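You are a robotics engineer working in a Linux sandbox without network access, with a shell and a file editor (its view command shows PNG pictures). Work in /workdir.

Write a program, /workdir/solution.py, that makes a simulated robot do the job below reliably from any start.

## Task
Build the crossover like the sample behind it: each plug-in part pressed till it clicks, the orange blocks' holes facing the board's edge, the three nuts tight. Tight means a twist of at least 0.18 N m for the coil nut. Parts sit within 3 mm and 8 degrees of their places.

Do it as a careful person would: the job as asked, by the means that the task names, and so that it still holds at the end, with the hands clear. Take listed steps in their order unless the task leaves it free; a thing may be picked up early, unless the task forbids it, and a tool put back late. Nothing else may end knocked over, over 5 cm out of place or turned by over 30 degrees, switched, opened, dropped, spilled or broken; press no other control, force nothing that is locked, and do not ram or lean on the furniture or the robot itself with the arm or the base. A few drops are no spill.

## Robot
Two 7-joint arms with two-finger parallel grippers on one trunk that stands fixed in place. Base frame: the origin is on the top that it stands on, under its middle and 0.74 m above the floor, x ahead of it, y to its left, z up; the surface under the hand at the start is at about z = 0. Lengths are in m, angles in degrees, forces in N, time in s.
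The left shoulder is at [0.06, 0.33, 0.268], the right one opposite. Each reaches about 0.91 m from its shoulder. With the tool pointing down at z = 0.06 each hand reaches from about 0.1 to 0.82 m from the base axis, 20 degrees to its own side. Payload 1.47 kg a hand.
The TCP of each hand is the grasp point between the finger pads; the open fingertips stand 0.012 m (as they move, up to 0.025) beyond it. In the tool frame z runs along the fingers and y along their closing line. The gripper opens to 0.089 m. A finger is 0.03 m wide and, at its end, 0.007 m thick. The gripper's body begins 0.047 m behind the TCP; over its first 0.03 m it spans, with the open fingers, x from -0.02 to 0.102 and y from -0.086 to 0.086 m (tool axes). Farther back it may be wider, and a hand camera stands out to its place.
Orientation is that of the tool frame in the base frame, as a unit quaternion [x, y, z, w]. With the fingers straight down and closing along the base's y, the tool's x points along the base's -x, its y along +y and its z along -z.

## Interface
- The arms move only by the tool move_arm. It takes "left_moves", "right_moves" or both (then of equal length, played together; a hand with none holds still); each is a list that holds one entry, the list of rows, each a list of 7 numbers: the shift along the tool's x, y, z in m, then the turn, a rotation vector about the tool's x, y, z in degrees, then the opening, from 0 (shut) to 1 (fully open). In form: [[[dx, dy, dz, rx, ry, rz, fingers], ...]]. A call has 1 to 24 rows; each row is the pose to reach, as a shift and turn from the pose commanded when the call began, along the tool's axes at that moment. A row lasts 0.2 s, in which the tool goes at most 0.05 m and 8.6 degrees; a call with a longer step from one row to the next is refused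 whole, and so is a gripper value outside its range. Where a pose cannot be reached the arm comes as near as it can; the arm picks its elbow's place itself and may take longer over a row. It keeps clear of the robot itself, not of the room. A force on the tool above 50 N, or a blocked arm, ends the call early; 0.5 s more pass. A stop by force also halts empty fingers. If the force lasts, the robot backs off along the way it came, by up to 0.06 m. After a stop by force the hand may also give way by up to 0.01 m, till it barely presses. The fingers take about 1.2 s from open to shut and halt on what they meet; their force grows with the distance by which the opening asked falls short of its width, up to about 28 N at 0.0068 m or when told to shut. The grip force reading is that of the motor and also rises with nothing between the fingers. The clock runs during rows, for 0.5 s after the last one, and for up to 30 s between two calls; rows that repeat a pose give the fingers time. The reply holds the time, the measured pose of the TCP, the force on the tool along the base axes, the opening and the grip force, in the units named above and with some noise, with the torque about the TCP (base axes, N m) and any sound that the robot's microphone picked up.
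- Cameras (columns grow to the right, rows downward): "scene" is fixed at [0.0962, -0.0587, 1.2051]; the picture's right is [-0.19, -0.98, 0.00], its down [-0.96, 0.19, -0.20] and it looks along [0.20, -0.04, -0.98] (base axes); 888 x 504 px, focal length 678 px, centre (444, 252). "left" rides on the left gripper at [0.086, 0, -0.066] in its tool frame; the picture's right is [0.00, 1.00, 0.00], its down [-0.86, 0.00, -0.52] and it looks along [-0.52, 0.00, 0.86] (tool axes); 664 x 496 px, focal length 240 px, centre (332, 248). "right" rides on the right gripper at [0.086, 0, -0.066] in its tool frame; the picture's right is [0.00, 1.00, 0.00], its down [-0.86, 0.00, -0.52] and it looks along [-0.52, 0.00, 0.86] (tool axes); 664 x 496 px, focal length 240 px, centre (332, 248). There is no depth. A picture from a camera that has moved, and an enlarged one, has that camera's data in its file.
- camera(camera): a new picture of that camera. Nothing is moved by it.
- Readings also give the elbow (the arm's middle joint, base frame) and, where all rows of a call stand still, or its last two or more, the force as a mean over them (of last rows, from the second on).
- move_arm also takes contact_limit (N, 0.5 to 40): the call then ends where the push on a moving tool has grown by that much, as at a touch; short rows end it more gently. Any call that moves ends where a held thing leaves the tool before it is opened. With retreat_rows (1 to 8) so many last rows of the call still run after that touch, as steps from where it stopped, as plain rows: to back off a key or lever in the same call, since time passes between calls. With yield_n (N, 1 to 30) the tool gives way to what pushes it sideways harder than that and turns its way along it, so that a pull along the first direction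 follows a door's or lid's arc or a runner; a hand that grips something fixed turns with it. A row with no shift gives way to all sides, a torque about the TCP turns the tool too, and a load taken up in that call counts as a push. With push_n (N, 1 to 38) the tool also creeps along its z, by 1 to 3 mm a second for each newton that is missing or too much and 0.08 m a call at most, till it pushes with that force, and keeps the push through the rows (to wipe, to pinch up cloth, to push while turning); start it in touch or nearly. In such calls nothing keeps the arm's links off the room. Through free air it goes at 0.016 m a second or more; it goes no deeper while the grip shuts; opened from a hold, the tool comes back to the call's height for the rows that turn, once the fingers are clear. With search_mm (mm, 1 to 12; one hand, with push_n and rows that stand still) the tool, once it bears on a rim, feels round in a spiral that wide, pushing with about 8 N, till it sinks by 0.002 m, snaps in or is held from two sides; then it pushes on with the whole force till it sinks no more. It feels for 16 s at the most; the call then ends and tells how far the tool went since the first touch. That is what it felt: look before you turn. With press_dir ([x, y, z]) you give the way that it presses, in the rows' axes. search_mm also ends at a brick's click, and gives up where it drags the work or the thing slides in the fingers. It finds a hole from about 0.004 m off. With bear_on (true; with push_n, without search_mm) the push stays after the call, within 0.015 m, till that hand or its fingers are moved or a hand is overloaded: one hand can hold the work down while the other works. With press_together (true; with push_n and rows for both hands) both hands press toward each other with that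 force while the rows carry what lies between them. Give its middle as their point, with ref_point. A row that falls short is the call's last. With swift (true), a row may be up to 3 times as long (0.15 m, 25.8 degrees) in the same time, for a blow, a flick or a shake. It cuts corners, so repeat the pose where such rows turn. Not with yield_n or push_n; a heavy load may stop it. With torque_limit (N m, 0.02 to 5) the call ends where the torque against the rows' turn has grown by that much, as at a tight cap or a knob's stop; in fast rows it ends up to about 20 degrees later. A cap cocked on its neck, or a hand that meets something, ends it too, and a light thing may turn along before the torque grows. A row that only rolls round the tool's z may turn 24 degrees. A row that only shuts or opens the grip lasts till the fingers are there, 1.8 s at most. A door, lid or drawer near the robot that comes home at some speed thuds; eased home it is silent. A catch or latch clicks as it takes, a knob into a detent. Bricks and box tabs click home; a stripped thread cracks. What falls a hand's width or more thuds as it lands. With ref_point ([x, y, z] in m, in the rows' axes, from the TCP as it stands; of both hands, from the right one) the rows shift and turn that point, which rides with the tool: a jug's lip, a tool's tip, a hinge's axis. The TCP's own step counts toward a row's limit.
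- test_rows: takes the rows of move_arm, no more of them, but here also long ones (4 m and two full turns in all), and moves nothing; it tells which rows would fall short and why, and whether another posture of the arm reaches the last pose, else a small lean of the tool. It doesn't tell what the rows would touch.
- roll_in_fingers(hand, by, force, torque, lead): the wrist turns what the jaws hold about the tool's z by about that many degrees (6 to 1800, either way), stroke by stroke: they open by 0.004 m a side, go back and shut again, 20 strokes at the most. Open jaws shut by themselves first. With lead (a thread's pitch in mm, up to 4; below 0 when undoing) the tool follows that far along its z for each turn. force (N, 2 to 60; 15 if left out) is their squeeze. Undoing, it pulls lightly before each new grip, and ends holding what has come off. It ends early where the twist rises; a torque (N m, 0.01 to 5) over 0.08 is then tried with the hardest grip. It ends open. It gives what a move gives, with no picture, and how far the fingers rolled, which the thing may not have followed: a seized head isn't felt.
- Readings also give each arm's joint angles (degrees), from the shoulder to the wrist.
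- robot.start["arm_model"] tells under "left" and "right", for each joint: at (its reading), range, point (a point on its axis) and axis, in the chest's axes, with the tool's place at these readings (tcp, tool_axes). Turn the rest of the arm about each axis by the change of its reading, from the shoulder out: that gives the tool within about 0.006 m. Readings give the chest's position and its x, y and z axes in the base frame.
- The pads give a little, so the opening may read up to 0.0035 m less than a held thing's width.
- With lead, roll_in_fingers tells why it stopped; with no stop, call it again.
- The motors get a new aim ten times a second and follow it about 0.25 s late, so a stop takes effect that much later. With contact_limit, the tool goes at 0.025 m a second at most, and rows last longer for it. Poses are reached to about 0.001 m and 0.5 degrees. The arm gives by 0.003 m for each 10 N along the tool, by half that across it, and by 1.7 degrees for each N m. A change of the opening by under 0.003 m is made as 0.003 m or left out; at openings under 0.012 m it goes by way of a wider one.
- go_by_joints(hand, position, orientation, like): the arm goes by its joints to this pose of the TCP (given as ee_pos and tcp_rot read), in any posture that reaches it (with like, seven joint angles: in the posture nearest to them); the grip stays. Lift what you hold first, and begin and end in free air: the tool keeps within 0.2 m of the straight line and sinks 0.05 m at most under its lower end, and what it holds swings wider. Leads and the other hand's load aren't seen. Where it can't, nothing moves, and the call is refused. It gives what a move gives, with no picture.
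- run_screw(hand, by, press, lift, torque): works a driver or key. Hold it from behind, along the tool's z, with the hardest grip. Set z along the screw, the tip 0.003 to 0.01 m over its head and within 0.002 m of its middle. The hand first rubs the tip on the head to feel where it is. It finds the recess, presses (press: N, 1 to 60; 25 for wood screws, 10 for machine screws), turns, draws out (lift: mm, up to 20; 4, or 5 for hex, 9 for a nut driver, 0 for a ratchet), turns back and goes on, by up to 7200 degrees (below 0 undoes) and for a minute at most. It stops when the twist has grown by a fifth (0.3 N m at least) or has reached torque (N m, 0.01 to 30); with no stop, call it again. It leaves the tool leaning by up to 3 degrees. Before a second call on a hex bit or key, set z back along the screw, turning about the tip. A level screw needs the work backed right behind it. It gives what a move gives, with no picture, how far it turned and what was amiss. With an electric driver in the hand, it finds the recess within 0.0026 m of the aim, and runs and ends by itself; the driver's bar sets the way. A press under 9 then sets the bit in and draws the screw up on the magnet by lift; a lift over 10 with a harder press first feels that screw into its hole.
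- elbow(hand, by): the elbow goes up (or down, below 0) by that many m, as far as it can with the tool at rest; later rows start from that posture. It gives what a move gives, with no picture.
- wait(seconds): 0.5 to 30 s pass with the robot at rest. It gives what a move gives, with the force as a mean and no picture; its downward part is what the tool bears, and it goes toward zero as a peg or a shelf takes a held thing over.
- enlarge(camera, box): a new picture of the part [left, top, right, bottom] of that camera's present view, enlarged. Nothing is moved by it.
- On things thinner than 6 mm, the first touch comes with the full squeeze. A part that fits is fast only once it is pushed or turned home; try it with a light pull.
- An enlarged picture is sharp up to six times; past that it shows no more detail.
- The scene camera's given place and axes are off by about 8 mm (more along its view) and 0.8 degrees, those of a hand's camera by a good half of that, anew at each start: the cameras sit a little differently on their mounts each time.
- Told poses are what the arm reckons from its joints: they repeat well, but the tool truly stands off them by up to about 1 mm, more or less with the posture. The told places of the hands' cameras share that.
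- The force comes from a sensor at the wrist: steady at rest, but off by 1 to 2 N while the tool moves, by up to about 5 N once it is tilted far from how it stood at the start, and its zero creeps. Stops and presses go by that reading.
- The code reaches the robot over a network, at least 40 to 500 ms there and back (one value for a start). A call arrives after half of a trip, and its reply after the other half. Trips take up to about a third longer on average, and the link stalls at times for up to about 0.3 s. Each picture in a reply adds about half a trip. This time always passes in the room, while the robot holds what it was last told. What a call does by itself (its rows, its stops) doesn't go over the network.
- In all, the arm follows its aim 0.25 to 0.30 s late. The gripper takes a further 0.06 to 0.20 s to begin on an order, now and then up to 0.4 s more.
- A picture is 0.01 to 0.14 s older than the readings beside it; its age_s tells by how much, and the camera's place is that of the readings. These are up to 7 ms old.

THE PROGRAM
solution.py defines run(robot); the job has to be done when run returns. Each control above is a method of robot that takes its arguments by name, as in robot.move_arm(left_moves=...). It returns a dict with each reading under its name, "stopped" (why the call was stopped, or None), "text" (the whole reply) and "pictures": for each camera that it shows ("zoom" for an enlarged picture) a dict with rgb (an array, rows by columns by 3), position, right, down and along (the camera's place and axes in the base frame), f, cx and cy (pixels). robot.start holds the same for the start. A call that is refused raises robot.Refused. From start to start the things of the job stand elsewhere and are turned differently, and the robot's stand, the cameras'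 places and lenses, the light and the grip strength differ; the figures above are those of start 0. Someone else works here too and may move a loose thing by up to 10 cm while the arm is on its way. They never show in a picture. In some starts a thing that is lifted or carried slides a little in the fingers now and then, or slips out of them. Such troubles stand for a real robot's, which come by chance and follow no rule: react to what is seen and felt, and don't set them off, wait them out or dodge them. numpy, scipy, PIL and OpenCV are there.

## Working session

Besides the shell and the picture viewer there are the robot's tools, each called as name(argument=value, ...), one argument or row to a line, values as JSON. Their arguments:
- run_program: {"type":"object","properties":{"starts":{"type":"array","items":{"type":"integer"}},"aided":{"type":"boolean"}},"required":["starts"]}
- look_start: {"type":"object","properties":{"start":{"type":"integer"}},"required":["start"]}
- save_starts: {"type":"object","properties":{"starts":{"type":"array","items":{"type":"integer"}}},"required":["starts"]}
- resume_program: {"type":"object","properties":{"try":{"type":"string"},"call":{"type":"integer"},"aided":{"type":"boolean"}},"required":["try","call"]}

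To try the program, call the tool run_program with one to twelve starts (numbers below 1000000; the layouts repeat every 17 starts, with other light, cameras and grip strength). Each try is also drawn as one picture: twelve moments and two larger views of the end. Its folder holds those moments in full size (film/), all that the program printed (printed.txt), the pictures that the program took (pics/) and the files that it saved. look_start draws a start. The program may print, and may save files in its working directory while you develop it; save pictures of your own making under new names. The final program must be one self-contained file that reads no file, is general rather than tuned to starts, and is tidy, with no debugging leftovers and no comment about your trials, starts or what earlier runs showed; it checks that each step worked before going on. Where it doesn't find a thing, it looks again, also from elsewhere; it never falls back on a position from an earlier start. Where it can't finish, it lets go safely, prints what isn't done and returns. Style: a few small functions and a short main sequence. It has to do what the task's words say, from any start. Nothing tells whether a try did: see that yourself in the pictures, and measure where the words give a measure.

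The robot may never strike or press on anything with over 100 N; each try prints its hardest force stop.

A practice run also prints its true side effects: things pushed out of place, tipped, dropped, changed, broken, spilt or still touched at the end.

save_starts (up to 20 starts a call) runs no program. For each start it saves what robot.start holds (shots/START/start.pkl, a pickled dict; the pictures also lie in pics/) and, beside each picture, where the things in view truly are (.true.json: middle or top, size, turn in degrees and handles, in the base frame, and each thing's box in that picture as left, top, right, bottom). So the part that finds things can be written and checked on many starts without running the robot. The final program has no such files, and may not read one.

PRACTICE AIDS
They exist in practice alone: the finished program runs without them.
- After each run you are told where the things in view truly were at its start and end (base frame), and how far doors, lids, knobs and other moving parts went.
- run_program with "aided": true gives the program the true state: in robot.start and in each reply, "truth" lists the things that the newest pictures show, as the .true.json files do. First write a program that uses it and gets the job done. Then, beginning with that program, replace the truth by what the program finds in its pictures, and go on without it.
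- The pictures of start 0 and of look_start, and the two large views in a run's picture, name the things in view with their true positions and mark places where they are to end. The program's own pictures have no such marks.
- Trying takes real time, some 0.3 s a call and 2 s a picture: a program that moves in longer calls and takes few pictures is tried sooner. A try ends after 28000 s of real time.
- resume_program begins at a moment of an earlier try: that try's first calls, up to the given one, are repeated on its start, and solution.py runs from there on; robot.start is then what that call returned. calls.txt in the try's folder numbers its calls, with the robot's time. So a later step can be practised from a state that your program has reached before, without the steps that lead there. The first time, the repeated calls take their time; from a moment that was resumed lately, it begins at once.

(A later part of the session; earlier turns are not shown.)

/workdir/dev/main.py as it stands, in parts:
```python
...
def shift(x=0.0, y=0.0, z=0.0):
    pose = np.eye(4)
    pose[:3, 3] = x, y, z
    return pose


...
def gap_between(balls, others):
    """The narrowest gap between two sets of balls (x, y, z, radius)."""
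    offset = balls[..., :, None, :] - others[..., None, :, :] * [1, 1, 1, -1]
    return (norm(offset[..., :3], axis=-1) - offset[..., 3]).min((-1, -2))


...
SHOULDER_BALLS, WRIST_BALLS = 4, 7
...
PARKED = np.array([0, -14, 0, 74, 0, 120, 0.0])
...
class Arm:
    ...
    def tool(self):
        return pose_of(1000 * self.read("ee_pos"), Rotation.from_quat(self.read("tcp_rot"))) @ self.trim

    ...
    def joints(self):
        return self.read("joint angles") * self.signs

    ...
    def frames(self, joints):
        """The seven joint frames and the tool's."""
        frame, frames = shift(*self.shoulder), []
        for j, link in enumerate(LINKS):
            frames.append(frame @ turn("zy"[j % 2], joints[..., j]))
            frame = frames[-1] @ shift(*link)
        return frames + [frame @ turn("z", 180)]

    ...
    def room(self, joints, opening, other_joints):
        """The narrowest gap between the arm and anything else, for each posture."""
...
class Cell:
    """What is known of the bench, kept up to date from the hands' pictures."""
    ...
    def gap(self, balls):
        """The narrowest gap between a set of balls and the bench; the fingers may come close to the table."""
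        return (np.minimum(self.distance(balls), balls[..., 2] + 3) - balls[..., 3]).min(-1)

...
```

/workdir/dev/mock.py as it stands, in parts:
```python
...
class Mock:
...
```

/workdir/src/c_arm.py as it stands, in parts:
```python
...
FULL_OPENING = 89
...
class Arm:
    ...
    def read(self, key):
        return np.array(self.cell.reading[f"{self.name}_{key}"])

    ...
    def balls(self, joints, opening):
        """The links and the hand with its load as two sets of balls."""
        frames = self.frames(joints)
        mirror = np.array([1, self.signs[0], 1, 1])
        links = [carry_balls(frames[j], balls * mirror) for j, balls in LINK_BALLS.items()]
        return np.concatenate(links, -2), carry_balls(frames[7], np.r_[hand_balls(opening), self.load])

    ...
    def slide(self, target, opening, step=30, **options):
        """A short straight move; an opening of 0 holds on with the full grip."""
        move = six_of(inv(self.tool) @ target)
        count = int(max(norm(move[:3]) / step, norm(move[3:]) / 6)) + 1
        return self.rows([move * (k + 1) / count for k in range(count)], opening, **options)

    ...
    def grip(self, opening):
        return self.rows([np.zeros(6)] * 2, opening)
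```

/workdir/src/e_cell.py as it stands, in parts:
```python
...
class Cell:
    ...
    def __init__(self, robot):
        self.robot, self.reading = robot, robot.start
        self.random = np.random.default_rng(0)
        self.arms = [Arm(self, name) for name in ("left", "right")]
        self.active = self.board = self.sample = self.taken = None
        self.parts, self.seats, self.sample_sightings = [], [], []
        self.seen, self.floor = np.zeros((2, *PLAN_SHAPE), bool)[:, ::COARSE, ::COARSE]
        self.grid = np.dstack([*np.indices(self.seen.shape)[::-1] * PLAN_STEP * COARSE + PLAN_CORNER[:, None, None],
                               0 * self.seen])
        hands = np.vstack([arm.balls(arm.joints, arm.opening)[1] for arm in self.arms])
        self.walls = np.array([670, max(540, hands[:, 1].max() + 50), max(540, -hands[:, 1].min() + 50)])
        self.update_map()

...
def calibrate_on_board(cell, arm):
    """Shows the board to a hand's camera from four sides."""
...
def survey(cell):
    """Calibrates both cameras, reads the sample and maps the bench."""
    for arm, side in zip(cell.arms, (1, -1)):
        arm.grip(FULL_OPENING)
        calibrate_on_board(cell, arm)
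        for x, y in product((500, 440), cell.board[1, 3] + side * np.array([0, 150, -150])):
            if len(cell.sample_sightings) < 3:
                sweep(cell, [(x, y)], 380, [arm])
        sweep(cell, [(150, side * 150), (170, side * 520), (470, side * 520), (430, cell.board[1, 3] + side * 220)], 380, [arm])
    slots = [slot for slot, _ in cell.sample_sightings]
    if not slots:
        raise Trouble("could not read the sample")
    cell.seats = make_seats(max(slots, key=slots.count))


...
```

```bash
cd /workdir && cat src/f_job.py
```

```text
# ---------------------------------------------------------------- planning how to move a part

HOVER = 65
FLIP_TILT = 60  # a part taken with this tilt stands a quarter turn higher once the hand leans 30 degrees back


@dataclass(eq=False)
class Pick:
    """A way to take hold of a part."""
    arm: Arm
    kind: Kind
    hold: np.ndarray  # the tool's pose in the part's frame
    width: float
    opening: float
    joints: np.ndarray  # hovering above it
    strain: float
    flip: bool


@dataclass(eq=False)
class Transfer:
    pick: Pick
    target: np.ndarray  # the part's pose at the end
    joints: np.ndarray  # hovering above that
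    seat: Seat = None


def grip_height(kind):
    """How far above a part's foot the fingertips must stay when it is seated."""
    return 4.5 if kind in COILS or kind is NUT else RIM_HEIGHT + 2.5


def grasp(kind, pose, yaw, tilt, height, flip):
    """The tool's pose for a grasp with the fingers' lowest corner at a height, and the width between them."""
    tool = pointing(yaw, tilt)
    width = 2 * kind.extent(tool[:3, 1] @ pose[:3, :3])
    lean = turn("z", yaw)[:3, 0]
    beyond = 12 * np.sin(np.radians(tilt))
    if flip:
        beyond = min(beyond, kind.extent(-lean @ pose[:3, :3]) - FINGER_HALF_WIDTH * np.cos(np.radians(tilt)))
    tips = [*pose[:2, 3], height + FINGER_HALF_WIDTH * abs(np.sin(np.radians(tilt)))] - beyond * lean
    return shift(*tips) @ tool @ shift(z=-fingertips(width)), width


def picks(cell, kind, pose, tilts, height, flip=False):
    """The free grasps of a part, easiest first for each tilt."""
    round_top = kind.rims and abs(pose[2, 2]) > 0.9
    yaws = bearing(*pose[[1, 0], np.argmin(abs(pose[2, :3]))]) + np.arange(0, 360, 30 if round_top else 90)
    for tilt in tilts:
        found = []
        for arm, yaw in product(cell.arms, yaws):
            if flip and kind.flips_needed(turn("y", -90) @ turn("z", -yaw) @ pose) >= kind.flips_needed(pose):
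                continue
            tool, width = grasp(kind, pose, yaw, tilt, height, flip)
            for spare in (16, 8):
                if free := arm.posture_for(tool, width + spare, 1.5, HOVER):
                    strain = free[0] + 50 * (arm is not cell.active) + 5 * (16 - spare)
                    found.append(Pick(arm, kind, inv(pose) @ tool, width, width + spare, free[1], strain, flip))
                    break
        yield from sorted(found, key=lambda pick: pick.strain)


def open_spots(cell, start, goal):
    """Free places on the table, those on the way from start to goal first."""
    spots = np.array([(x, y, 0.0) for x in range(140, 520, 20) for y in range(-600, 600, 20)])
    room = cell.distance(spots) * cell.mapped(cell.seen, spots)
    cost = norm(spots - goal, axis=1) + 0.6 * norm(spots - start, axis=1) - 4 * np.minimum(room, 90)
    cost[room < 48] = np.inf
    while np.isfinite(cost.min()):
        spot = spots[cost.argmin()]
        cost[norm(spots - spot, axis=1) < 70] = np.inf
        yield spot


def stagings(cell, pick, pose, goal):
    """Transfers that set a held part down on the table."""
    tool = pose @ pick.hold
    yaw = bearing(-tool[0, 1], tool[1, 1])
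    turned = turn("y", -90 * pick.flip) @ turn("z", -yaw) @ shift(*-pose[:3, 3]) @ pose
    for spot in islice(open_spots(cell, pose[:3, 3], goal), 10):
        found = []
        for target in (pick.kind.resting(*spot[:2], spin @ turned) for spin in turn("z", yaw + np.arange(0, 360, 45))):
            if free := pick.arm.posture_for(shift(z=2) @ target @ pick.hold, pick.opening, 2.5, HOVER):
                found.append((free[0], Transfer(pick, target, free[1])))
        yield from (transfer for _, transfer in sorted(found, key=lambda entry: entry[0])[:2])


def fittings(cell, kind, pose, seat, known):
    """Transfers that take an upright part to its seat, easiest first; `known` keeps what is found out at the seat."""
    found = []
    for pick in picks(cell, kind, pose, [0], grip_height(kind)):
        for target in cell.board @ seat.pose @ kind.alike:
            tool = target @ pick.hold
            key = (pick.arm, *np.rint(20 * tool[:3, 0]), *np.rint(20 * tool[:3, 2]))
            if key not in known:
                known[key] = pick.arm.posture_for(tool, pick.width + 7, 1, HOVER) if tool[2, 2] < -0.99 else None
            if known[key]:
                found.append((pick.strain + known[key][0], Transfer(pick, target, known[key][1], seat)))
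    return [transfer for _, transfer in sorted(found, key=lambda entry: entry[0])]


def transfers(cell, kind, pose, seat, stops, known):
    """First transfers of the ways that bring a part to its seat with so many stops on the table."""
    if stops == 0:
        yield from fittings(cell, kind, pose, seat, known)
        return
    flips = kind.flips_needed(pose)
    choices = list(islice(picks(cell, kind, pose, [FLIP_TILT], 1.5, True), 3)) if flips else []
    if stops > flips:
        choices += islice(picks(cell, kind, pose, (0, 20, -20, 40, -30, 60), 2), 4)
    for pick in choices:
        for transfer in islice(stagings(cell, pick, pose, (cell.board @ seat.pose)[:3, 3]), 6):
            if next(transfers(cell, kind, transfer.target, seat, stops - 1, known), None):
                yield transfer


def plan_transfer(cell, part, seat):
    known, flips = {}, part.kind.flips_needed(part.pose)
    for stops in (flips, flips + 1):
        options = list(islice(transfers(cell, part.kind, part.pose, seat, stops, known), 1 + part.tries))
        if options:
            return options[part.tries % len(options)]
    raise Trouble(f"found no way to bring the {part.kind.name} to its place")


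# ---------------------------------------------------------------- handling a part

def lift(arm, opening):
    """Straight up, till the fingers are above all that stands on the table."""
    arm.slide(shift(z=max(HOVER + 30 - arm.tool[2, 3], 40)) @ arm.tool, opening)


def let_go(arm, opening):
    arm.grip(opening)
    arm.load = np.empty((0, 4))
    lift(arm, opening)


def pick_up(cell, part, pick):
    """Takes a part and lifts it; gives its pose in the tool's frame."""
    arm, kind = pick.arm, part.kind
    arm.other.park()
    arm.grip(pick.opening)
    arm.go(pick.joints)
    pose, score = fit_part(cell.picture(arm, part.pose[:3, 3]), kind, part.pose, (4, 2, 1.2))
    if score < 0.4 or apart(pose, part.pose) > 5:
        raise Trouble(f"the {kind.name} has moved")
    part.pose = pose
    arm.slide(pose @ pick.hold, pick.opening, contact_limit=6)
    if arm.tool[2, 3] > (pose @ pick.hold)[2, 3] + 3:
        lift(arm, pick.opening)
        raise Trouble(f"the fingers met something on their way to the {kind.name}")
    arm.grip(0)
    if not -4 < arm.opening - pick.width < 2:
        let_go(arm, pick.opening)
        raise Trouble(f"the fingers did not get the {kind.name}")
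    held = measure_held(cell, arm, kind, inv(pick.hold))
    arm.load = np.array([[*held[:3, 3], norm(kind.size) / 2.3]])
    cell.parts.remove(part)
    lift(arm, 0)
    return held


def measure_held(cell, arm, kind, held):
    """The pose of a held part in the tool's frame; its height is taken as known."""
    view = cell.picture(arm, (arm.tool @ held)[:3, 3])
    pose, score = fit_part(view, kind, arm.tool @ held, (2.5, 1.2))
    return inv(arm.tool) @ pose if score > 0.3 else held


def set_down(cell, part, transfer):
    pick, arm = transfer.pick, transfer.pick.arm
    arm.go(transfer.joints)
    arm.slide(shift(z=1.5) @ transfer.target @ pick.hold, 0, contact_limit=5)
    part.pose = transfer.target
    cell.parts.append(part)
    let_go(arm, pick.opening)


def steer(arm, held, pose):
    """Brings a held part to a pose, going by the measured pose till it is there."""
    for _ in range(3):
        arm.slide(pose @ inv(held), 0)
        arm.cell.call("wait", seconds=0.5)
        if apart(arm.tool @ held, pose) < 0.25:
            return


def locate_seat(cell, arm, on_board, reaches):
    """The pose of a seat, from a picture of the board round it."""
    board = cell.fit_board(cell.picture(arm), reaches)
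    if board is None:
        cell.board_moved = True
        raise Trouble("the board has moved")
    return levelled(board @ on_board, (board @ on_board)[2, 3])


def enter(cell, transfer, held):
    """Lowers a held part into its socket or onto its stud till it bears; gives how far above its seat that is."""
    arm, seat = transfer.pick.arm, transfer.seat
    on_board = inv(cell.board) @ transfer.target
    arm.go(transfer.joints)
    target = locate_seat(cell, arm, on_board, (8, 4, 2, 1.2))
    held = measure_held(cell, arm, seat.kind, held)
    arm.slide(shift(z=seat.entry + 5) @ target @ inv(held), 0, contact_limit=8)
    for attempt in range(3):
        target = locate_seat(cell, arm, on_board, (2.5, 1.2))
        steer(arm, held, shift(z=seat.entry + 4) @ target)
        arm.slide(shift(z=-3) @ target @ inv(held), 0, step=2, contact_limit=9)
        height = (arm.tool @ held)[2, 3] - target[2, 3]
        if height < seat.entry - 2.3:
            return height
        held = inv(arm.tool) @ shift(z=min(seat.entry - height, 0)) @ arm.tool @ held
        arm.slide(shift(z=5) @ arm.tool, 0)
        held = measure_held(cell, arm, seat.kind, held)
    lift(arm, 0)
    raise Trouble(f"the {seat.kind.name} does not go into its place")


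def press(arm, opening=0):
    """Pushes down ever harder; tells whether it clicked."""
    for force in (22, 33):
        if "snap" in arm.slide(shift(z=-4 - force / 3) @ arm.tool, opening, step=1.5, contact_limit=force)["text"]:
            return True
    return False


def free_roll(arm):
    """How far the wrist is free to roll back and ahead."""
    rolls = np.arange(0, 151, 10)
    reach = []
    for way in (-1, 1):
        joints = arm.joints + np.outer(way * rolls, np.eye(7)[6])
        links, hand = arm.balls(joints, 40)
        free = (arm.cell.gap(hand[:, -len(BODY_BALLS):]) > 6) & (abs(joints[:, 6]) < 163)
        free &= gap_between(hand, links[:, :-WRIST_BALLS]) > 12
        reach.append(rolls[np.r_[free[1:], False].argmin()])
    return reach


def tighten(arm):
    """Runs a nut down its stud, stroke by stroke, till it is tight; gives the degrees that it turned."""
    turned = 0
    while turned < 3600:
        back, ahead = free_roll(arm)
        if turned or ahead < 30:
            back = min(back, 150 - ahead)
            arm.grip(NUT.size[0] + 10)
            arm.rows([np.eye(6)[5] * roll for roll in np.linspace(0, -back, back // 23 + 2)[1:]], NUT.size[0] + 10)
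            ahead += back
        if ahead < 30:
            break
        reply = arm.cell.call("roll_in_fingers", hand=arm.name, by=int(ahead), force=15, torque=NUT_TORQUE, lead=THREAD_PITCH)
        turned += ahead
        if "rose to the torque" in reply["text"]:
            return turned
        if "on nothing" in reply["text"]:
            break
    return None


def fit(cell, transfer, held):
    """Puts a held part into its place and makes it fast."""
    arm, seat, opening = transfer.pick.arm, transfer.seat, transfer.pick.width + 7
    height = enter(cell, transfer, held)
    seat.filled = True
    if seat.kind is NUT:
        arm.load = np.empty((0, 4))
        seat.done = tighten(arm) is not None
    elif seat.kind in COILS:
        seat.done = height < 2.5
    else:
        seat.done = press(arm)
    let_go(arm, max(opening, arm.opening))
    cell.update_obstacles()


# ---------------------------------------------------------------- the job

NUT_TORQUE = 0.25


def find_part(cell, kind):
    """The handiest loose part of a kind; looks over the bench again if none is known."""
    for x, y in product((330, 150, 520), (0, 250, -250, 500, -500, 700, -700)):
        if parts := [part for part in cell.parts if part.kind is kind]:
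            return min(parts, key=lambda part: (part.tries, apart(part.pose, cell.active.tool)))
        sweep(cell, [(x, y)], 300)
    raise Trouble(f"found no {kind.name}")


def fill(cell, seat):
    """Brings a part to a seat, turning it upright or handing it on by way of the table where need be."""
    part = find_part(cell, seat.kind)
    try:
        for _ in range(6):
            inspect(cell, part)
            cell.taken = part
            cell.update_obstacles()
            transfer = plan_transfer(cell, part, seat)
            held = pick_up(cell, part, transfer.pick)
            if transfer.seat:
                return fit(cell, transfer, held)
            set_down(cell, part, transfer)
        raise Trouble(f"the {part.kind.name} does not come to stand right")
    finally:
        part.tries += 1
        cell.taken = None
        cell.update_obstacles()


def urgency(cell, seat):
    stage = 2 if seat.kind is NUT else seat.kind in COILS
    nearest = min((apart(part.pose, cell.active.tool) for part in cell.parts if part.kind is seat.kind), default=2000)
    return stage + seat.tries // 3, seat.tries, nearest


def assemble(cell):
    while seats := [seat for seat in cell.seats if not seat.filled and seat.tries < 8 and (not seat.needs or seat.needs.done)]:
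        seat = min(seats, key=lambda seat: urgency(cell, seat))
        try:
            fill(cell, seat)
        except Trouble:
            seat.tries += 1
            recover(cell)


def recover(cell):
    for arm in cell.arms:
        if len(arm.load):
            raise RuntimeError("holding")


def run(robot):
    cell = Cell(robot)
    survey(cell)
    assemble(cell)
    for arm in cell.arms:
        arm.park()
    for seat in cell.seats:
        if not seat.done:
            print(f"Not done: the {seat.kind.name}")
```

```bash
cd /workdir && cat dev/hooks.py dev/build.py dev/nonuts.py dev/t24.py dev/mock.py
```

```text
# ================= dev hooks
import time as _time, pickle as _pickle, traceback as _tb, sys as _sys
np.set_printoptions(precision=1, suppress=True, linewidth=200)
_LOG = open('log.txt', 'a'); _T0 = _time.time(); _S = dict(n=0, clock=0, truth=[], cell=None, hand='left', pics=[])
def log(*a): print(f"[{_S['n']} {_S['clock']:.0f}s {_time.time()-_T0:.0f}r]", *a, file=_LOG, flush=True)
def _call(self, control, **k):
    _S['cell'] = self
    try: r = _oldcall(self, control, **k)
    except Exception as e:
        log('REFUSED', control, str(e)[:150], {a: np.round(b, 2).tolist() for a, b in k.items() if a in ('like', 'position')}); raise
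    _S['n'] += 1; _S['clock'] = r.get('clock', _S['clock'])
    if r.get('truth'): _S['truth'] = r['truth']
    extra = [l[:170] for l in r['text'].split('\n') if l and not l.startswith(('left_', 'right_', 'chest', 'clock')) and 'joints allow' not in l] if control not in ('camera', 'enlarge') else []
    h = k.get('hand') or ('left' if 'left_moves' in k else 'right' if 'right_moves' in k else None)
    if control == 'go_by_joints':
        dev = np.array(r[h + '_joint angles']) - k['like']
        if abs(dev).max() > 25: extra.append(f'DEVIATES {np.round(k["like"])} {dev.round()}')
    if extra and h: log('   .', control, h, k.get('contact_limit', ''), np.array(r[h + '_ee_pos']) * 1e3, 'F', r[h + '_contact_force'], 'w%.1f' % (1e3 * r[h + '_grip_width']), 'j7 %.0f' % r[h + '_joint angles'][6], [e.replace('the force on the tool changed by as much as was asked; the commanded pose now lies on the row\'s line, as far along as the tool got', 'touch') for e in extra])
    return r
_oldcall = Cell.call; Cell.call = _call
_oldinit = Trouble.__init__
def _tinit(self, *a): _oldinit(self, *a); log('TROUBLE', *a)
Trouble.__init__ = _tinit
def _true(p):
    T = [t for t in _S['truth'] if norm(np.array(t['centre']) * 1e3 - p) < 25 and 'board' not in t['name']]
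    return [(t['name'][:9], np.array(t['centre']) * 1e3 - p, t['yaw'], t['tilt']) for t in T]
def _desc(pose): return f"{pose[:3,3]} x{bearing(pose[1,0],pose[0,0]):.1f} top{np.round(pose[:3,2],1)}"
def _wrap(name, after=None, before=None):
    f = globals()[name]
    def g(*a, **k):
        if before: before(*a, **k)
        t = _time.process_time(); r = f(*a, **k); _S['dt'] = _time.process_time() - t
        if after: after(r, *a, **k)
        return r
    globals()[name] = g
_wrap('calibrate', lambda r, arm, s: log('calibrate', arm.name, len(s), six_of(arm.mount), None if r is None else _desc(r)))
_wrap('survey', lambda r, c: log('survey', len(c.parts), sorted((p.kind.name.split()[0], int(p.pose[0, 3]), int(p.pose[1, 3])) for p in c.parts), [s[0] for s, _ in c.sample_sightings], 'walls', c.walls))
_wrap('fill', None, lambda c, s: log('== fill', s.kind.name, s.pose[:2, 3], 'try', s.tries))
_wrap('inspect', lambda r, c, p: log('inspected', _desc(p.pose), 'flips', p.kind.flips_needed(p.pose), _true(p.pose[:3, 3])))
_wrap('likely_poses', lambda r, *a: log('  likely', np.round(sorted([e for e, p in r])[::-1][:4], 1)))
def _tr(r, c, p, s):
    t = p.pose @ r.pick.hold
    log('plan %.1fs' % _S['dt'], r.pick.arm.name, 'FIT' if r.seat else 'FLIP' if r.pick.flip else 'SHIFT', 'tilt %.0f' % np.degrees(np.arccos(min(1, -t[2, 2]))), 'w %.0f/%.0f' % (r.pick.width, r.pick.opening), 'to', r.target[:2, 3], 'q', r.pick.joints.round())
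_wrap('plan_transfer', _tr)
def _mh(r, c, arm, kind, held): log('  held', r[:3,3], 'trim', six_of(arm.trim)[:3], 'd', six_of(r @ inv(held) @ shift(*held[:3,3]))[[0, 1, 2, 5]] - [*held[:3,3],0], 'score %.2f' % _S['score'], 'w %.1f' % arm.opening, _true((arm.tool @ r)[:3, 3]))
_wrap('measure_held', _mh)
_wrap('fit_edges', lambda r, *a: _S.update(score=r[1]))
_wrap('locate_seat', lambda r, *a: log('  seat', _desc(r), 'score %.2f' % _S['score']))
_wrap('enter', lambda r, *a: log('  entered', r))
_wrap('press', lambda r, *a: log('  pressed', r))
_wrap('tighten', lambda r, *a: log('  tightened', r))
def _draw(view, pts, name, crop=None):
    a = np.ascontiguousarray(np.uint8(255 * (view.raw[..., ::-1] / 255) ** .7))
    for p in view.pixels(pts):
        if abs(p).max() < 5000: cv2.circle(a, tuple(np.int32(p * 16)), 12, (0, 0, 255), -1, cv2.LINE_AA, 4)
    cv2.imwrite(f"o{_S['n']:04d}_{name}.jpg", a)
def _fp(r, view, kind, pose, reaches=None, *a):
    if reaches: 
        _draw(view, carry(r[0], part_outline(kind)((inv(r[0]) @ view.pose)[:3, 3])[:, 0]), 'held' if len(reaches) == 2 else 'hover')
        _pickle.dump((view.raw, view.focal, view.centre, view.told, view.arm.mount, view.arm.white, view.arm.tool, view.arm.opening, kind.name, pose, r), open(f"d{_S['n']:04d}.pkl", 'wb'))
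_wrap('fit_part', _fp)
_ofb = Cell.fit_board
def _fb(self, view, reaches):
    r = _ofb(self, view, reaches); p = self.board if r is None else r
    _draw(view, carry(p, board_outline((inv(p) @ view.pose)[:3, 3])[:, 0]), 'board'); return r
Cell.fit_board = _fb
_wrap('steer', lambda r, arm, held, pose: log('  steered', np.round(six_of(inv(pose) @ arm.tool @ held), 2).tolist(), 'trim', six_of(arm.trim)[:3]))
_run = run
def run(robot):
    try: _run(robot)
    except BaseException:
        log(_tb.format_exc()); print(_tb.format_exc()[-300:])
    c = _S['cell']; log('END', [(s.kind.name, s.filled, s.tries) for s in c.seats if not s.done])
import sys,glob
# build.py [final | extra python lines ...]
code=''.join(open(f).read().rstrip('\n')+'\n\n\n' for f in sorted(glob.glob('/workdir/src/*.py'))).rstrip('\n')+'\n'
open('/workdir/dev/main.py','w').write(code)
if sys.argv[1:2]!=['final']: code+=open('/workdir/dev/hooks.py').read()+'\n'+'\n'.join(open(a).read() if a.endswith('.py') else a for a in sys.argv[1:])+'\n'
compile(code,'s','exec');open('/workdir/solution.py','w').write(code);print(len(open('/workdir/dev/main.py').readlines()),'lines')
_ms=make_seats
def make_seats(s): return [x for x in _ms(s) if x.kind is not NUT]
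import sys,time;sys.path.insert(0,'/workdir/dev')
from mock import *
exec(open('/workdir/dev/main.py').read());np.set_printoptions(precision=2,suppress=True)
for k in range(17):
    m=Mock(k);c=Cell(m);o=[]
    for a in c.arms:
        p=m.start['pictures'][a.name];a.white=1;v=View(a,p);o.append(six_of(inv(CAMERA_MOUNT)@inv(a.tool)@v.told))
        t=time.time()
        try: a.park();o.append(m.n)
        except Trouble as e: o.append(('FAIL',a.joints.round(),a.tool[:3,3].round()))
    print(k,*o)
import pickle,json,numpy as np,sys
sys.path.insert(0,'/workdir/dev')
from kin import Kin
from scipy.spatial.transform import Rotation as Rot
def truth(s):
    T={}
    for c in ['scene','left','right']:
        for t in json.load(open(f'/workdir/shots/{s}/pics/000_{c}.true.json'))['things']: T[(t['name'],tuple(t['centre']))]=t
    return list(T.values())
class Mock:
    class Refused(Exception): pass
    def __init__(s,k):
        s.start=pickle.load(open(f'/workdir/shots/{k}/start.pkl','rb'));s.start['truth']=truth(k);s.r=dict(s.start,stopped=None);s.n=0;s.deg=0
    def go_by_joints(s,hand,position,orientation,like):
        s.n+=1;s.deg+=abs(np.array(like)-s.r[hand+'_joint angles']).max()
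        s.r=dict(s.r);s.r.update({hand+'_ee_pos':position,hand+'_tcp_rot':orientation,hand+'_joint angles':like});return s.r
    def camera(s,camera): return s.r
    def enlarge(s,camera,box): return {'pictures':{'zoom':None}}
```

```bash
cd /workdir && python - <<'E'
import re
s=open('src/e_cell.py').read()
s=s.replace("""        hands = np.vstack([arm.balls(arm.joints, arm.opening)[1] for arm in self.arms])
        self.walls = np.array([670, max(540, hands[:, 1].max() + 50), max(540, -hands[:, 1].min() + 50)])
""","""        sideways = np.vstack([part for arm in self.arms for part in arm.balls(arm.joints, arm.opening)])[:, 1]
        self.walls = np.array([670, max(540, sideways.max() + 70), max(540, -sideways.min() + 70)])
""")
open('src/e_cell.py','w').write(s)
E
python dev/build.py dev/nonuts.py && python dev/t24.py 2>&1 | cut -c1-220
```

```text
1328 lines
0 [-0.07  0.03  1.3  -0.02  0.04 -0.01] 1 [ 0.59 -1.03 -0.62 -0.05  0.02  0.06] 2
1 [-0.5  -0.64  0.67 -0.01 -0.07 -0.  ] 6 [ 0.4  -0.19 -0.46  0.04 -0.03  0.02] 7
2 [-0.63 -1.48  0.51  0.04 -0.02  0.08] 1 [ 0.12  0.37  0.03  0.14 -0.03  0.03] 2
3 [ 0.33 -1.22  0.08 -0.01 -0.04 -0.07] 2 [-0.5   0.04 -0.45  0.   -0.08 -0.03] 4
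4 [-0.87 -0.46  0.77  0.04  0.04 -0.15] 4 [ 0.6  -0.24 -0.38  0.06  0.01 -0.11] 5
5 [-0.83 -0.55  1.04  0.03  0.15 -0.03] 1 [ 0.7  -0.16 -0.06  0.1   0.15 -0.06] 2
6 [-0.3  -0.41  0.68  0.05  0.02  0.1 ] 1 [ 0.5  -0.28 -0.25  0.11  0.05  0.05] 2
7 [0.1  0.25 1.32 0.09 0.04 0.05] 1 [ 0.67 -0.46 -0.72  0.08 -0.03  0.05] 2
8 [-0.1  -1.63  0.18  0.06  0.02  0.06] 1 [-0.37  0.25 -0.16  0.1   0.02 -0.01] 2
9 [ 0.8  -1.65  0.4   0.07 -0.04 -0.03] 1 [-0.77 -0.17 -0.1   0.15 -0.   -0.06] 2
10 [-0.05 -1.88  0.35  0.01  0.09 -0.02] 1 [-0.5  -0.19  0.12  0.05  0.05 -0.  ] 2
11 [ 0.6  -1.08  0.05  0.14 -0.04  0.06] 1 [-0.36 -0.38 -0.34  0.11  0.05  0.06] 2
12 [ 0.5  -1.32  0.25  0.05  0.1  -0.07] ('FAIL', array([-108.,  -46.,   82.,  106.,   46.,   85.,  145.]), array([551., 316., 250.])) [-1.1  -0.53 -0.09  0.05  0.1  -0.07] 1
13 [ 0.3  -1.34 -0.11  0.04 -0.01 -0.02] 1 [-0.5  -0.02 -0.36 -0.    0.02  0.03] 2
14 [-0.5  -1.51  0.37  0.05 -0.07 -0.01] 2 [ 0.16  0.31  0.07  0.06 -0.09 -0.01] 3
15 [-1.   -0.84  1.01  0.04 -0.05  0.04] 1 [ 0.33  0.19 -0.12  0.08 -0.01 -0.02] 6
16 [ 0.   -0.31  0.83 -0.08 -0.07  0.07] 1 [ 0.37 -0.53 -0.09 -0.05 -0.07  0.11] 9
```

```bash
cd /workdir && cat > dev/t27.py <<'E'
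import sys,time;sys.path.insert(0,'/workdir/dev')
from mock import *
exec(open('/workdir/dev/main.py').read());np.set_printoptions(precision=1,suppress=True,linewidth=200)
m=Mock(12);c=Cell(m);a=c.arms[0];b=c.arms[1]
print(a.joints,b.joints,b.tool[:3,3],c.walls)
links,hand=a.balls(a.joints[None],a.opening);ol,oh=b.balls(b.joints,b.opening)
moving=np.concatenate([links[:,SHOULDER_BALLS:],hand],1)
print(c.gap(moving), gap_between(moving,np.r_[ol,oh]), gap_between(hand[:, hand[0, :, 3] > 5], links[:, :-WRIST_BALLS]))
print(a.room(PARKED[None],89,b.joints))
way=np.linspace(a.joints,PARKED,20);print(a.room(way,89,b.joints)); print(a.frames(way)[7][:,:3,3])
E
python dev/t27.py
```

```text
[-107.8  -46.4   82.   105.9   46.1   84.7  145.1] [  32.7   -6.3   -3.4  116.    -0.4   70.3 -150.5] [ 448.3 -113.2  275.6] [670.  617.9 540. ]
[-7.] [274.6] [163.5]
[95.2]
[ -7.   -3.5   5.7   4.2   5.4   9.2  15.4  23.8  34.   45.8  58.7  72.5  86.6 100.8 112.9 107.6 103.2  99.7  97.   95.2]
[[551.5 316.7 250.5]
 [547.  340.9 286. ]
 [538.9 362.4 320.1]
 [527.8 381.  352.5]
 [514.4 396.1 383.1]
 [499.4 407.6 411.5]
 [483.4 415.5 437.5]
 [467.2 419.9 461.1]
 [451.3 421.  482.1]
 [436.2 419.  500.5]
 [422.4 414.4 516.1]
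 [410.1 407.7 529.1]
 [399.6 399.2 539.5]
 [390.9 389.6 547.5]
 [384.2 379.2 553.2]
 [379.2 368.5 556.9]
 [375.9 357.9 558.7]
 [374.1 347.8 559. ]
 [373.6 338.4 558.2]
 [374.  330.1 556.5]]
```

```bash
cd /workdir && python - <<'E'
s=open('src/e_cell.py').read()
s=s.replace("""    for arm, side in zip(cell.arms, (1, -1)):
        arm.grip(FULL_OPENING)
        calibrate_on_board(cell, arm)
""","""    for arm in cell.arms:
        arm.slide(shift(z=max(350 - arm.tool[2, 3], 0)) @ arm.tool, FULL_OPENING)
    for arm, side in zip(cell.arms, (1, -1)):
        calibrate_on_board(cell, arm)
""")
open('src/e_cell.py','w').write(s)
E
python dev/build.py dev/nonuts.py; nproc; free -g | head -2
```

```text
1329 lines
2
               total        used        free      shared  buff/cache   available
Mem:               3           0           3           0           0           3
```

run_program(
  starts=[17,18,19,23],
  aided=true,
)

```text
start 17: the program ran to its end; ended at 543 s after 339 calls; force stops 0; side effects: xo terminal is still touched; picture: runs/020_start17/film.png
truly, at the start (base frame, m): crossover board middle [0.253, -0.121, 0.026], turned -89.0 degrees; large coil middle [0.107, -0.129, 0.016], turned -177.0 degrees; medium coil middle [0.178, 0.098, 0.014], turned 33.0 degrees; small coil middle [0.165, 0.265, 0.011], turned 178.0 degrees; coil nut middle [0.372, 0.061, 0.009], turned -75.0 degrees; coil nut middle [0.272, 0.158, 0.009], turned -109.0 degrees; coil nut middle [0.401, 0.27, 0.009], turned -167.0 degrees; round capacitor middle [0.339, -0.521, 0.013], turned 37.0 degrees; film capacitor middle [0.371, -0.349, 0.009], turned 159.0 degrees; film capacitor middle [0.423, -0.497, 0.007], turned -168.0 degrees; power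 resistor middle [0.153, -0.379, 0.006], turned -31.0 degrees; power resistor middle [0.429, 0.182, 0.006], turned -16.0 degrees; terminal block middle [0.107, -0.243, 0.011], turned -88.0 degrees; terminal block middle [0.278, -0.323, 0.011], turned -101.0 degrees; terminal block middle [0.295, -0.366, 0.008], turned -167.0 degrees; level link middle [0.349, -0.585, 0.007], turned -33.0 degrees
truly, at the end (base frame, m): crossover board middle [0.253, -0.121, 0.026], turned -89.0 degrees; large coil middle [0.107, -0.129, 0.016], turned -177.0 degrees; medium coil middle [0.178, 0.098, 0.014], turned 33.0 degrees; small coil middle [0.165, 0.265, 0.011], turned 178.0 degrees; coil nut middle [0.372, 0.061, 0.009], turned -75.0 degrees; coil nut middle [0.272, 0.158, 0.009], turned -109.0 degrees; coil nut middle [0.401, 0.27, 0.009], turned -167.0 degrees; round capacitor middle [0.053, -0.438, 0.013], turned -17.0 degrees; round capacitor middle [0.339, -0.521, 0.013], turned 37.0 degrees; film capacitor middle [0.241, -0.11, 0.025], turned -89.0 degrees; film capacitor middle [0.423, -0.497, 0.007], turned -168.0 degrees; power resistor middle [0.153, -0.379, 0.006], turned -31.0 degrees; power resistor middle [0.429, 0.182, 0.006], turned -16.0 degrees; terminal block middle [0.107, -0.243, 0.011], turned -88.0 degrees; terminal block middle [0.182, -0.052, 0.021], turned -88.0 degrees; terminal block middle [0.184, -0.105, 0.072], turned -89.0 degrees
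   try: _run(robot)
         ~~~~^^^^^^^
  File "solution.py", line 1324, in run
    assemble(cell)
    ~~~~~~~~^^^^^^
  File "solution.py", line 1312, in assemble
    recover(cell)
    ~~~~~~~^^^^^^
  File "solution.py", line 1318, in recover
    raise RuntimeError("holding")
RuntimeError: holding

start 18: the program ran to its end; ended at 642 s after 461 calls; force stops 0; side effects: xo link is still touched; picture: runs/020_start18/film.png
truly, at the start (base frame, m): crossover board middle [0.3, -0.1, 0.026], turned -90.0 degrees; large coil middle [0.136, 0.165, 0.016], turned -169.0 degrees; medium coil middle [0.461, -0.064, 0.014], turned -72.0 degrees; small coil middle [0.141, -0.031, 0.011], turned 171.0 degrees; coil nut middle [0.472, 0.046, 0.009], turned 90.0 degrees; coil nut middle [0.304, 0.097, 0.009], turned -6.0 degrees; coil nut middle [0.349, 0.107, 0.009], turned -78.0 degrees; round capacitor middle [0.298, -0.514, 0.013], turned -31.0 degrees; round capacitor middle [0.334, -0.299, 0.013], turned -10.0 degrees; film capacitor middle [0.218, -0.431, 0.009], turned 170.0 degrees; film capacitor middle [0.145, -0.105, 0.007], turned 14.0 degrees; power resistor middle [0.144, -0.449, 0.006], turned -141.0 degrees; power resistor middle [0.494, 0.148, 0.006], turned -172.0 degrees; terminal block middle [0.226, -0.306, 0.011], turned -102.0 degrees; terminal block middle [0.434, -0.338, 0.011], turned -103.0 degrees; terminal block middle [0.271, -0.452, 0.008], turned -76.0 degrees
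truly, at the end (base frame, m): crossover board middle [0.3, -0.1, 0.026], turned -90.0 degrees; large coil middle [0.136, 0.165, 0.016], turned -169.0 degrees; medium coil middle [0.461, -0.064, 0.014], turned -72.0 degrees; small coil middle [0.141, -0.031, 0.011], turned 171.0 degrees; coil nut middle [0.472, 0.046, 0.009], turned 90.0 degrees; coil nut middle [0.304, 0.097, 0.009], turned -6.0 degrees; coil nut middle [0.349, 0.107, 0.009], turned -78.0 degrees; round capacitor middle [0.298, -0.514, 0.013], turned -31.0 degrees; round capacitor middle [0.288, 0.022, 0.031], turned -12.0 degrees; film capacitor middle [0.218, -0.431, 0.009], turned 170.0 degrees; film capacitor middle [0.288, -0.145, 0.022], turned -90.0 degrees; power resistor middle [0.144, -0.449, 0.006], turned -141.0 degrees; power resistor middle [0.272, -0.212, 0.019], turned -90.0 degrees; terminal block middle [0.23, -0.03, 0.021], turned -90.0 degrees; terminal block middle [0.23, 0.022, 0.021], turned -89.0 degrees; terminal block middle [0.271, -0.452, 0.008], turned -76.0 degrees
   try: _run(robot)
         ~~~~^^^^^^^
  File "solution.py", line 1324, in run
    assemble(cell)
    ~~~~~~~~^^^^^^
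  File "solution.py", line 1312, in assemble
    recover(cell)
    ~~~~~~~^^^^^^
  File "solution.py", line 1318, in recover
    raise RuntimeError("holding")
RuntimeError: holding

start 19: the program ran to its end; ended at 617 s after 373 calls; force stops 0; side effects: xo can is still touched; picture: runs/020_start19/film.png
truly, at the start (base frame, m): crossover board middle [0.3, -0.2, 0.026], turned -90.0 degrees; large coil middle [0.324, 0.221, 0.016], turned 96.0 degrees; medium coil middle [0.285, 0.05, 0.014], turned 26.0 degrees; small coil middle [0.601, 0.125, 0.011], turned 54.0 degrees; coil nut middle [0.352, -0.002, 0.009], turned -114.0 degrees; coil nut middle [0.406, -0.001, 0.009], turned -15.0 degrees; coil nut middle [0.418, 0.072, 0.009], turned -176.0 degrees; round capacitor middle [0.104, -0.506, 0.013], turned -50.0 degrees; round capacitor middle [0.158, -0.168, 0.013], turned -137.0 degrees; film capacitor middle [0.492, -0.529, 0.009], turned 43.0 degrees; film capacitor middle [0.52, -0.421, 0.007], turned -166.0 degrees; power resistor middle [0.425, -0.456, 0.006], turned -132.0 degrees; power resistor middle [0.153, 0.043, 0.006], turned 146.0 degrees; terminal block middle [0.243, -0.47, 0.008], turned -144.0 degrees; terminal block middle [0.358, -0.409, 0.008], turned -28.0 degrees; terminal block middle [0.272, -0.55, 0.011], turned -42.0 degrees
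truly, at the end (base frame, m): crossover board middle [0.3, -0.2, 0.026], turned -90.0 degrees; large coil middle [0.324, 0.221, 0.016], turned 96.0 degrees; medium coil middle [0.285, 0.05, 0.014], turned 26.0 degrees; small coil middle [0.601, 0.125, 0.011], turned 54.0 degrees; coil nut middle [0.352, -0.002, 0.009], turned -114.0 degrees; coil nut middle [0.406, -0.001, 0.009], turned -15.0 degrees; coil nut middle [0.418, 0.072, 0.009], turned -176.0 degrees; round capacitor middle [0.178, -0.418, 0.082], turned -62.0 degrees; round capacitor middle [0.145, -0.198, 0.012], turned -31.0 degrees; film capacitor middle [0.492, -0.529, 0.009], turned 43.0 degrees; film capacitor middle [0.52, -0.421, 0.007], turned -166.0 degrees; power resistor middle [0.408, -0.404, 0.006], turned -114.0 degrees; power resistor middle [0.272, -0.312, 0.019], turned 90.0 degrees; terminal block middle [0.243, -0.47, 0.008], turned -144.0 degrees; terminal block middle [0.23, -0.13, 0.021], turned -90.0 degrees; terminal block middle [0.272, -0.55, 0.011], turned -42.0 degrees
   try: _run(robot)
         ~~~~^^^^^^^
  File "solution.py", line 1324, in run
    assemble(cell)
    ~~~~~~~~^^^^^^
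  File "solution.py", line 1312, in assemble
    recover(cell)
    ~~~~~~~^^^^^^
  File "solution.py", line 1318, in recover
    raise RuntimeError("holding")
RuntimeError: holding

start 23: the program ran to its end; ended at 1283 s after 807 calls; force stops 0; side effects: xo small is still touched; picture: runs/020_start23/film.png
truly, at the start (base frame, m): crossover board middle [0.263, -0.093, 0.026], turned -170.0 degrees; large coil middle [0.603, 0.138, 0.016], turned 66.0 degrees; medium coil middle [0.332, 0.183, 0.014], turned 165.0 degrees; small coil middle [0.077, 0.206, 0.011], turned 13.0 degrees; coil nut middle [0.328, 0.093, 0.009], turned 51.0 degrees; coil nut middle [0.5, 0.146, 0.009], turned -129.0 degrees; coil nut middle [0.348, 0.271, 0.009], turned -86.0 degrees; round capacitor middle [0.372, -0.251, 0.013], turned 100.0 degrees; round capacitor middle [0.233, -0.253, 0.013], turned -15.0 degrees; film capacitor middle [0.44, -0.302, 0.009], turned -1.0 degrees; film capacitor middle [0.506, -0.384, 0.007], turned 64.0 degrees; power resistor middle [0.372, -0.539, 0.006], turned 15.0 degrees; power resistor middle [0.229, 0.143, 0.006], turned 172.0 degrees; terminal block middle [0.307, -0.262, 0.011], turned -122.0 degrees; terminal block middle [0.406, -0.393, 0.011], turned -114.0 degrees; terminal block middle [0.347, -0.349, 0.008], turned 142.0 degrees
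truly, at the end (base frame, m): crossover board middle [0.263, -0.093, 0.026], turned -170.0 degrees; large coil middle [0.603, 0.138, 0.016], turned 66.0 degrees; medium coil middle [0.281, -0.146, 0.023], turned 145.0 degrees; small coil middle [0.25, -0.063, 0.171], turned -138.0 degrees; coil nut middle [0.328, 0.093, 0.009], turned 51.0 degrees; coil nut middle [0.5, 0.146, 0.009], turned -129.0 degrees; coil nut middle [0.348, 0.271, 0.009], turned -86.0 degrees; round capacitor middle [0.329, -0.069, 0.031], turned -55.0 degrees; round capacitor middle [0.233, -0.253, 0.013], turned -15.0 degrees; film capacitor middle [0.272, -0.079, 0.025], turned -170.0 degrees; film capacitor middle [0.216, -0.089, 0.022], turned 10.0 degrees; power resistor middle [0.219, -0.36, 0.006], turned -30.0 degrees; power resistor middle [0.147, -0.085, 0.019], turned -170.0 degrees; terminal block middle [0.319, -0.011, 0.021], turned -170.0 degrees; terminal block middle [0.268, -0.021, 0.021], turned -169.0 degrees; terminal block middle [0.37, -0.002, 0.021], turned -170.0 degrees
   try: _run(robot)
         ~~~~^^^^^^^
  File "solution.py", line 1324, in run
    assemble(cell)
    ~~~~~~~~^^^^^^
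  File "solution.py", line 1312, in assemble
    recover(cell)
    ~~~~~~~^^^^^^
  File "solution.py", line 1318, in recover
    raise RuntimeError("holding")
RuntimeError: holding
```

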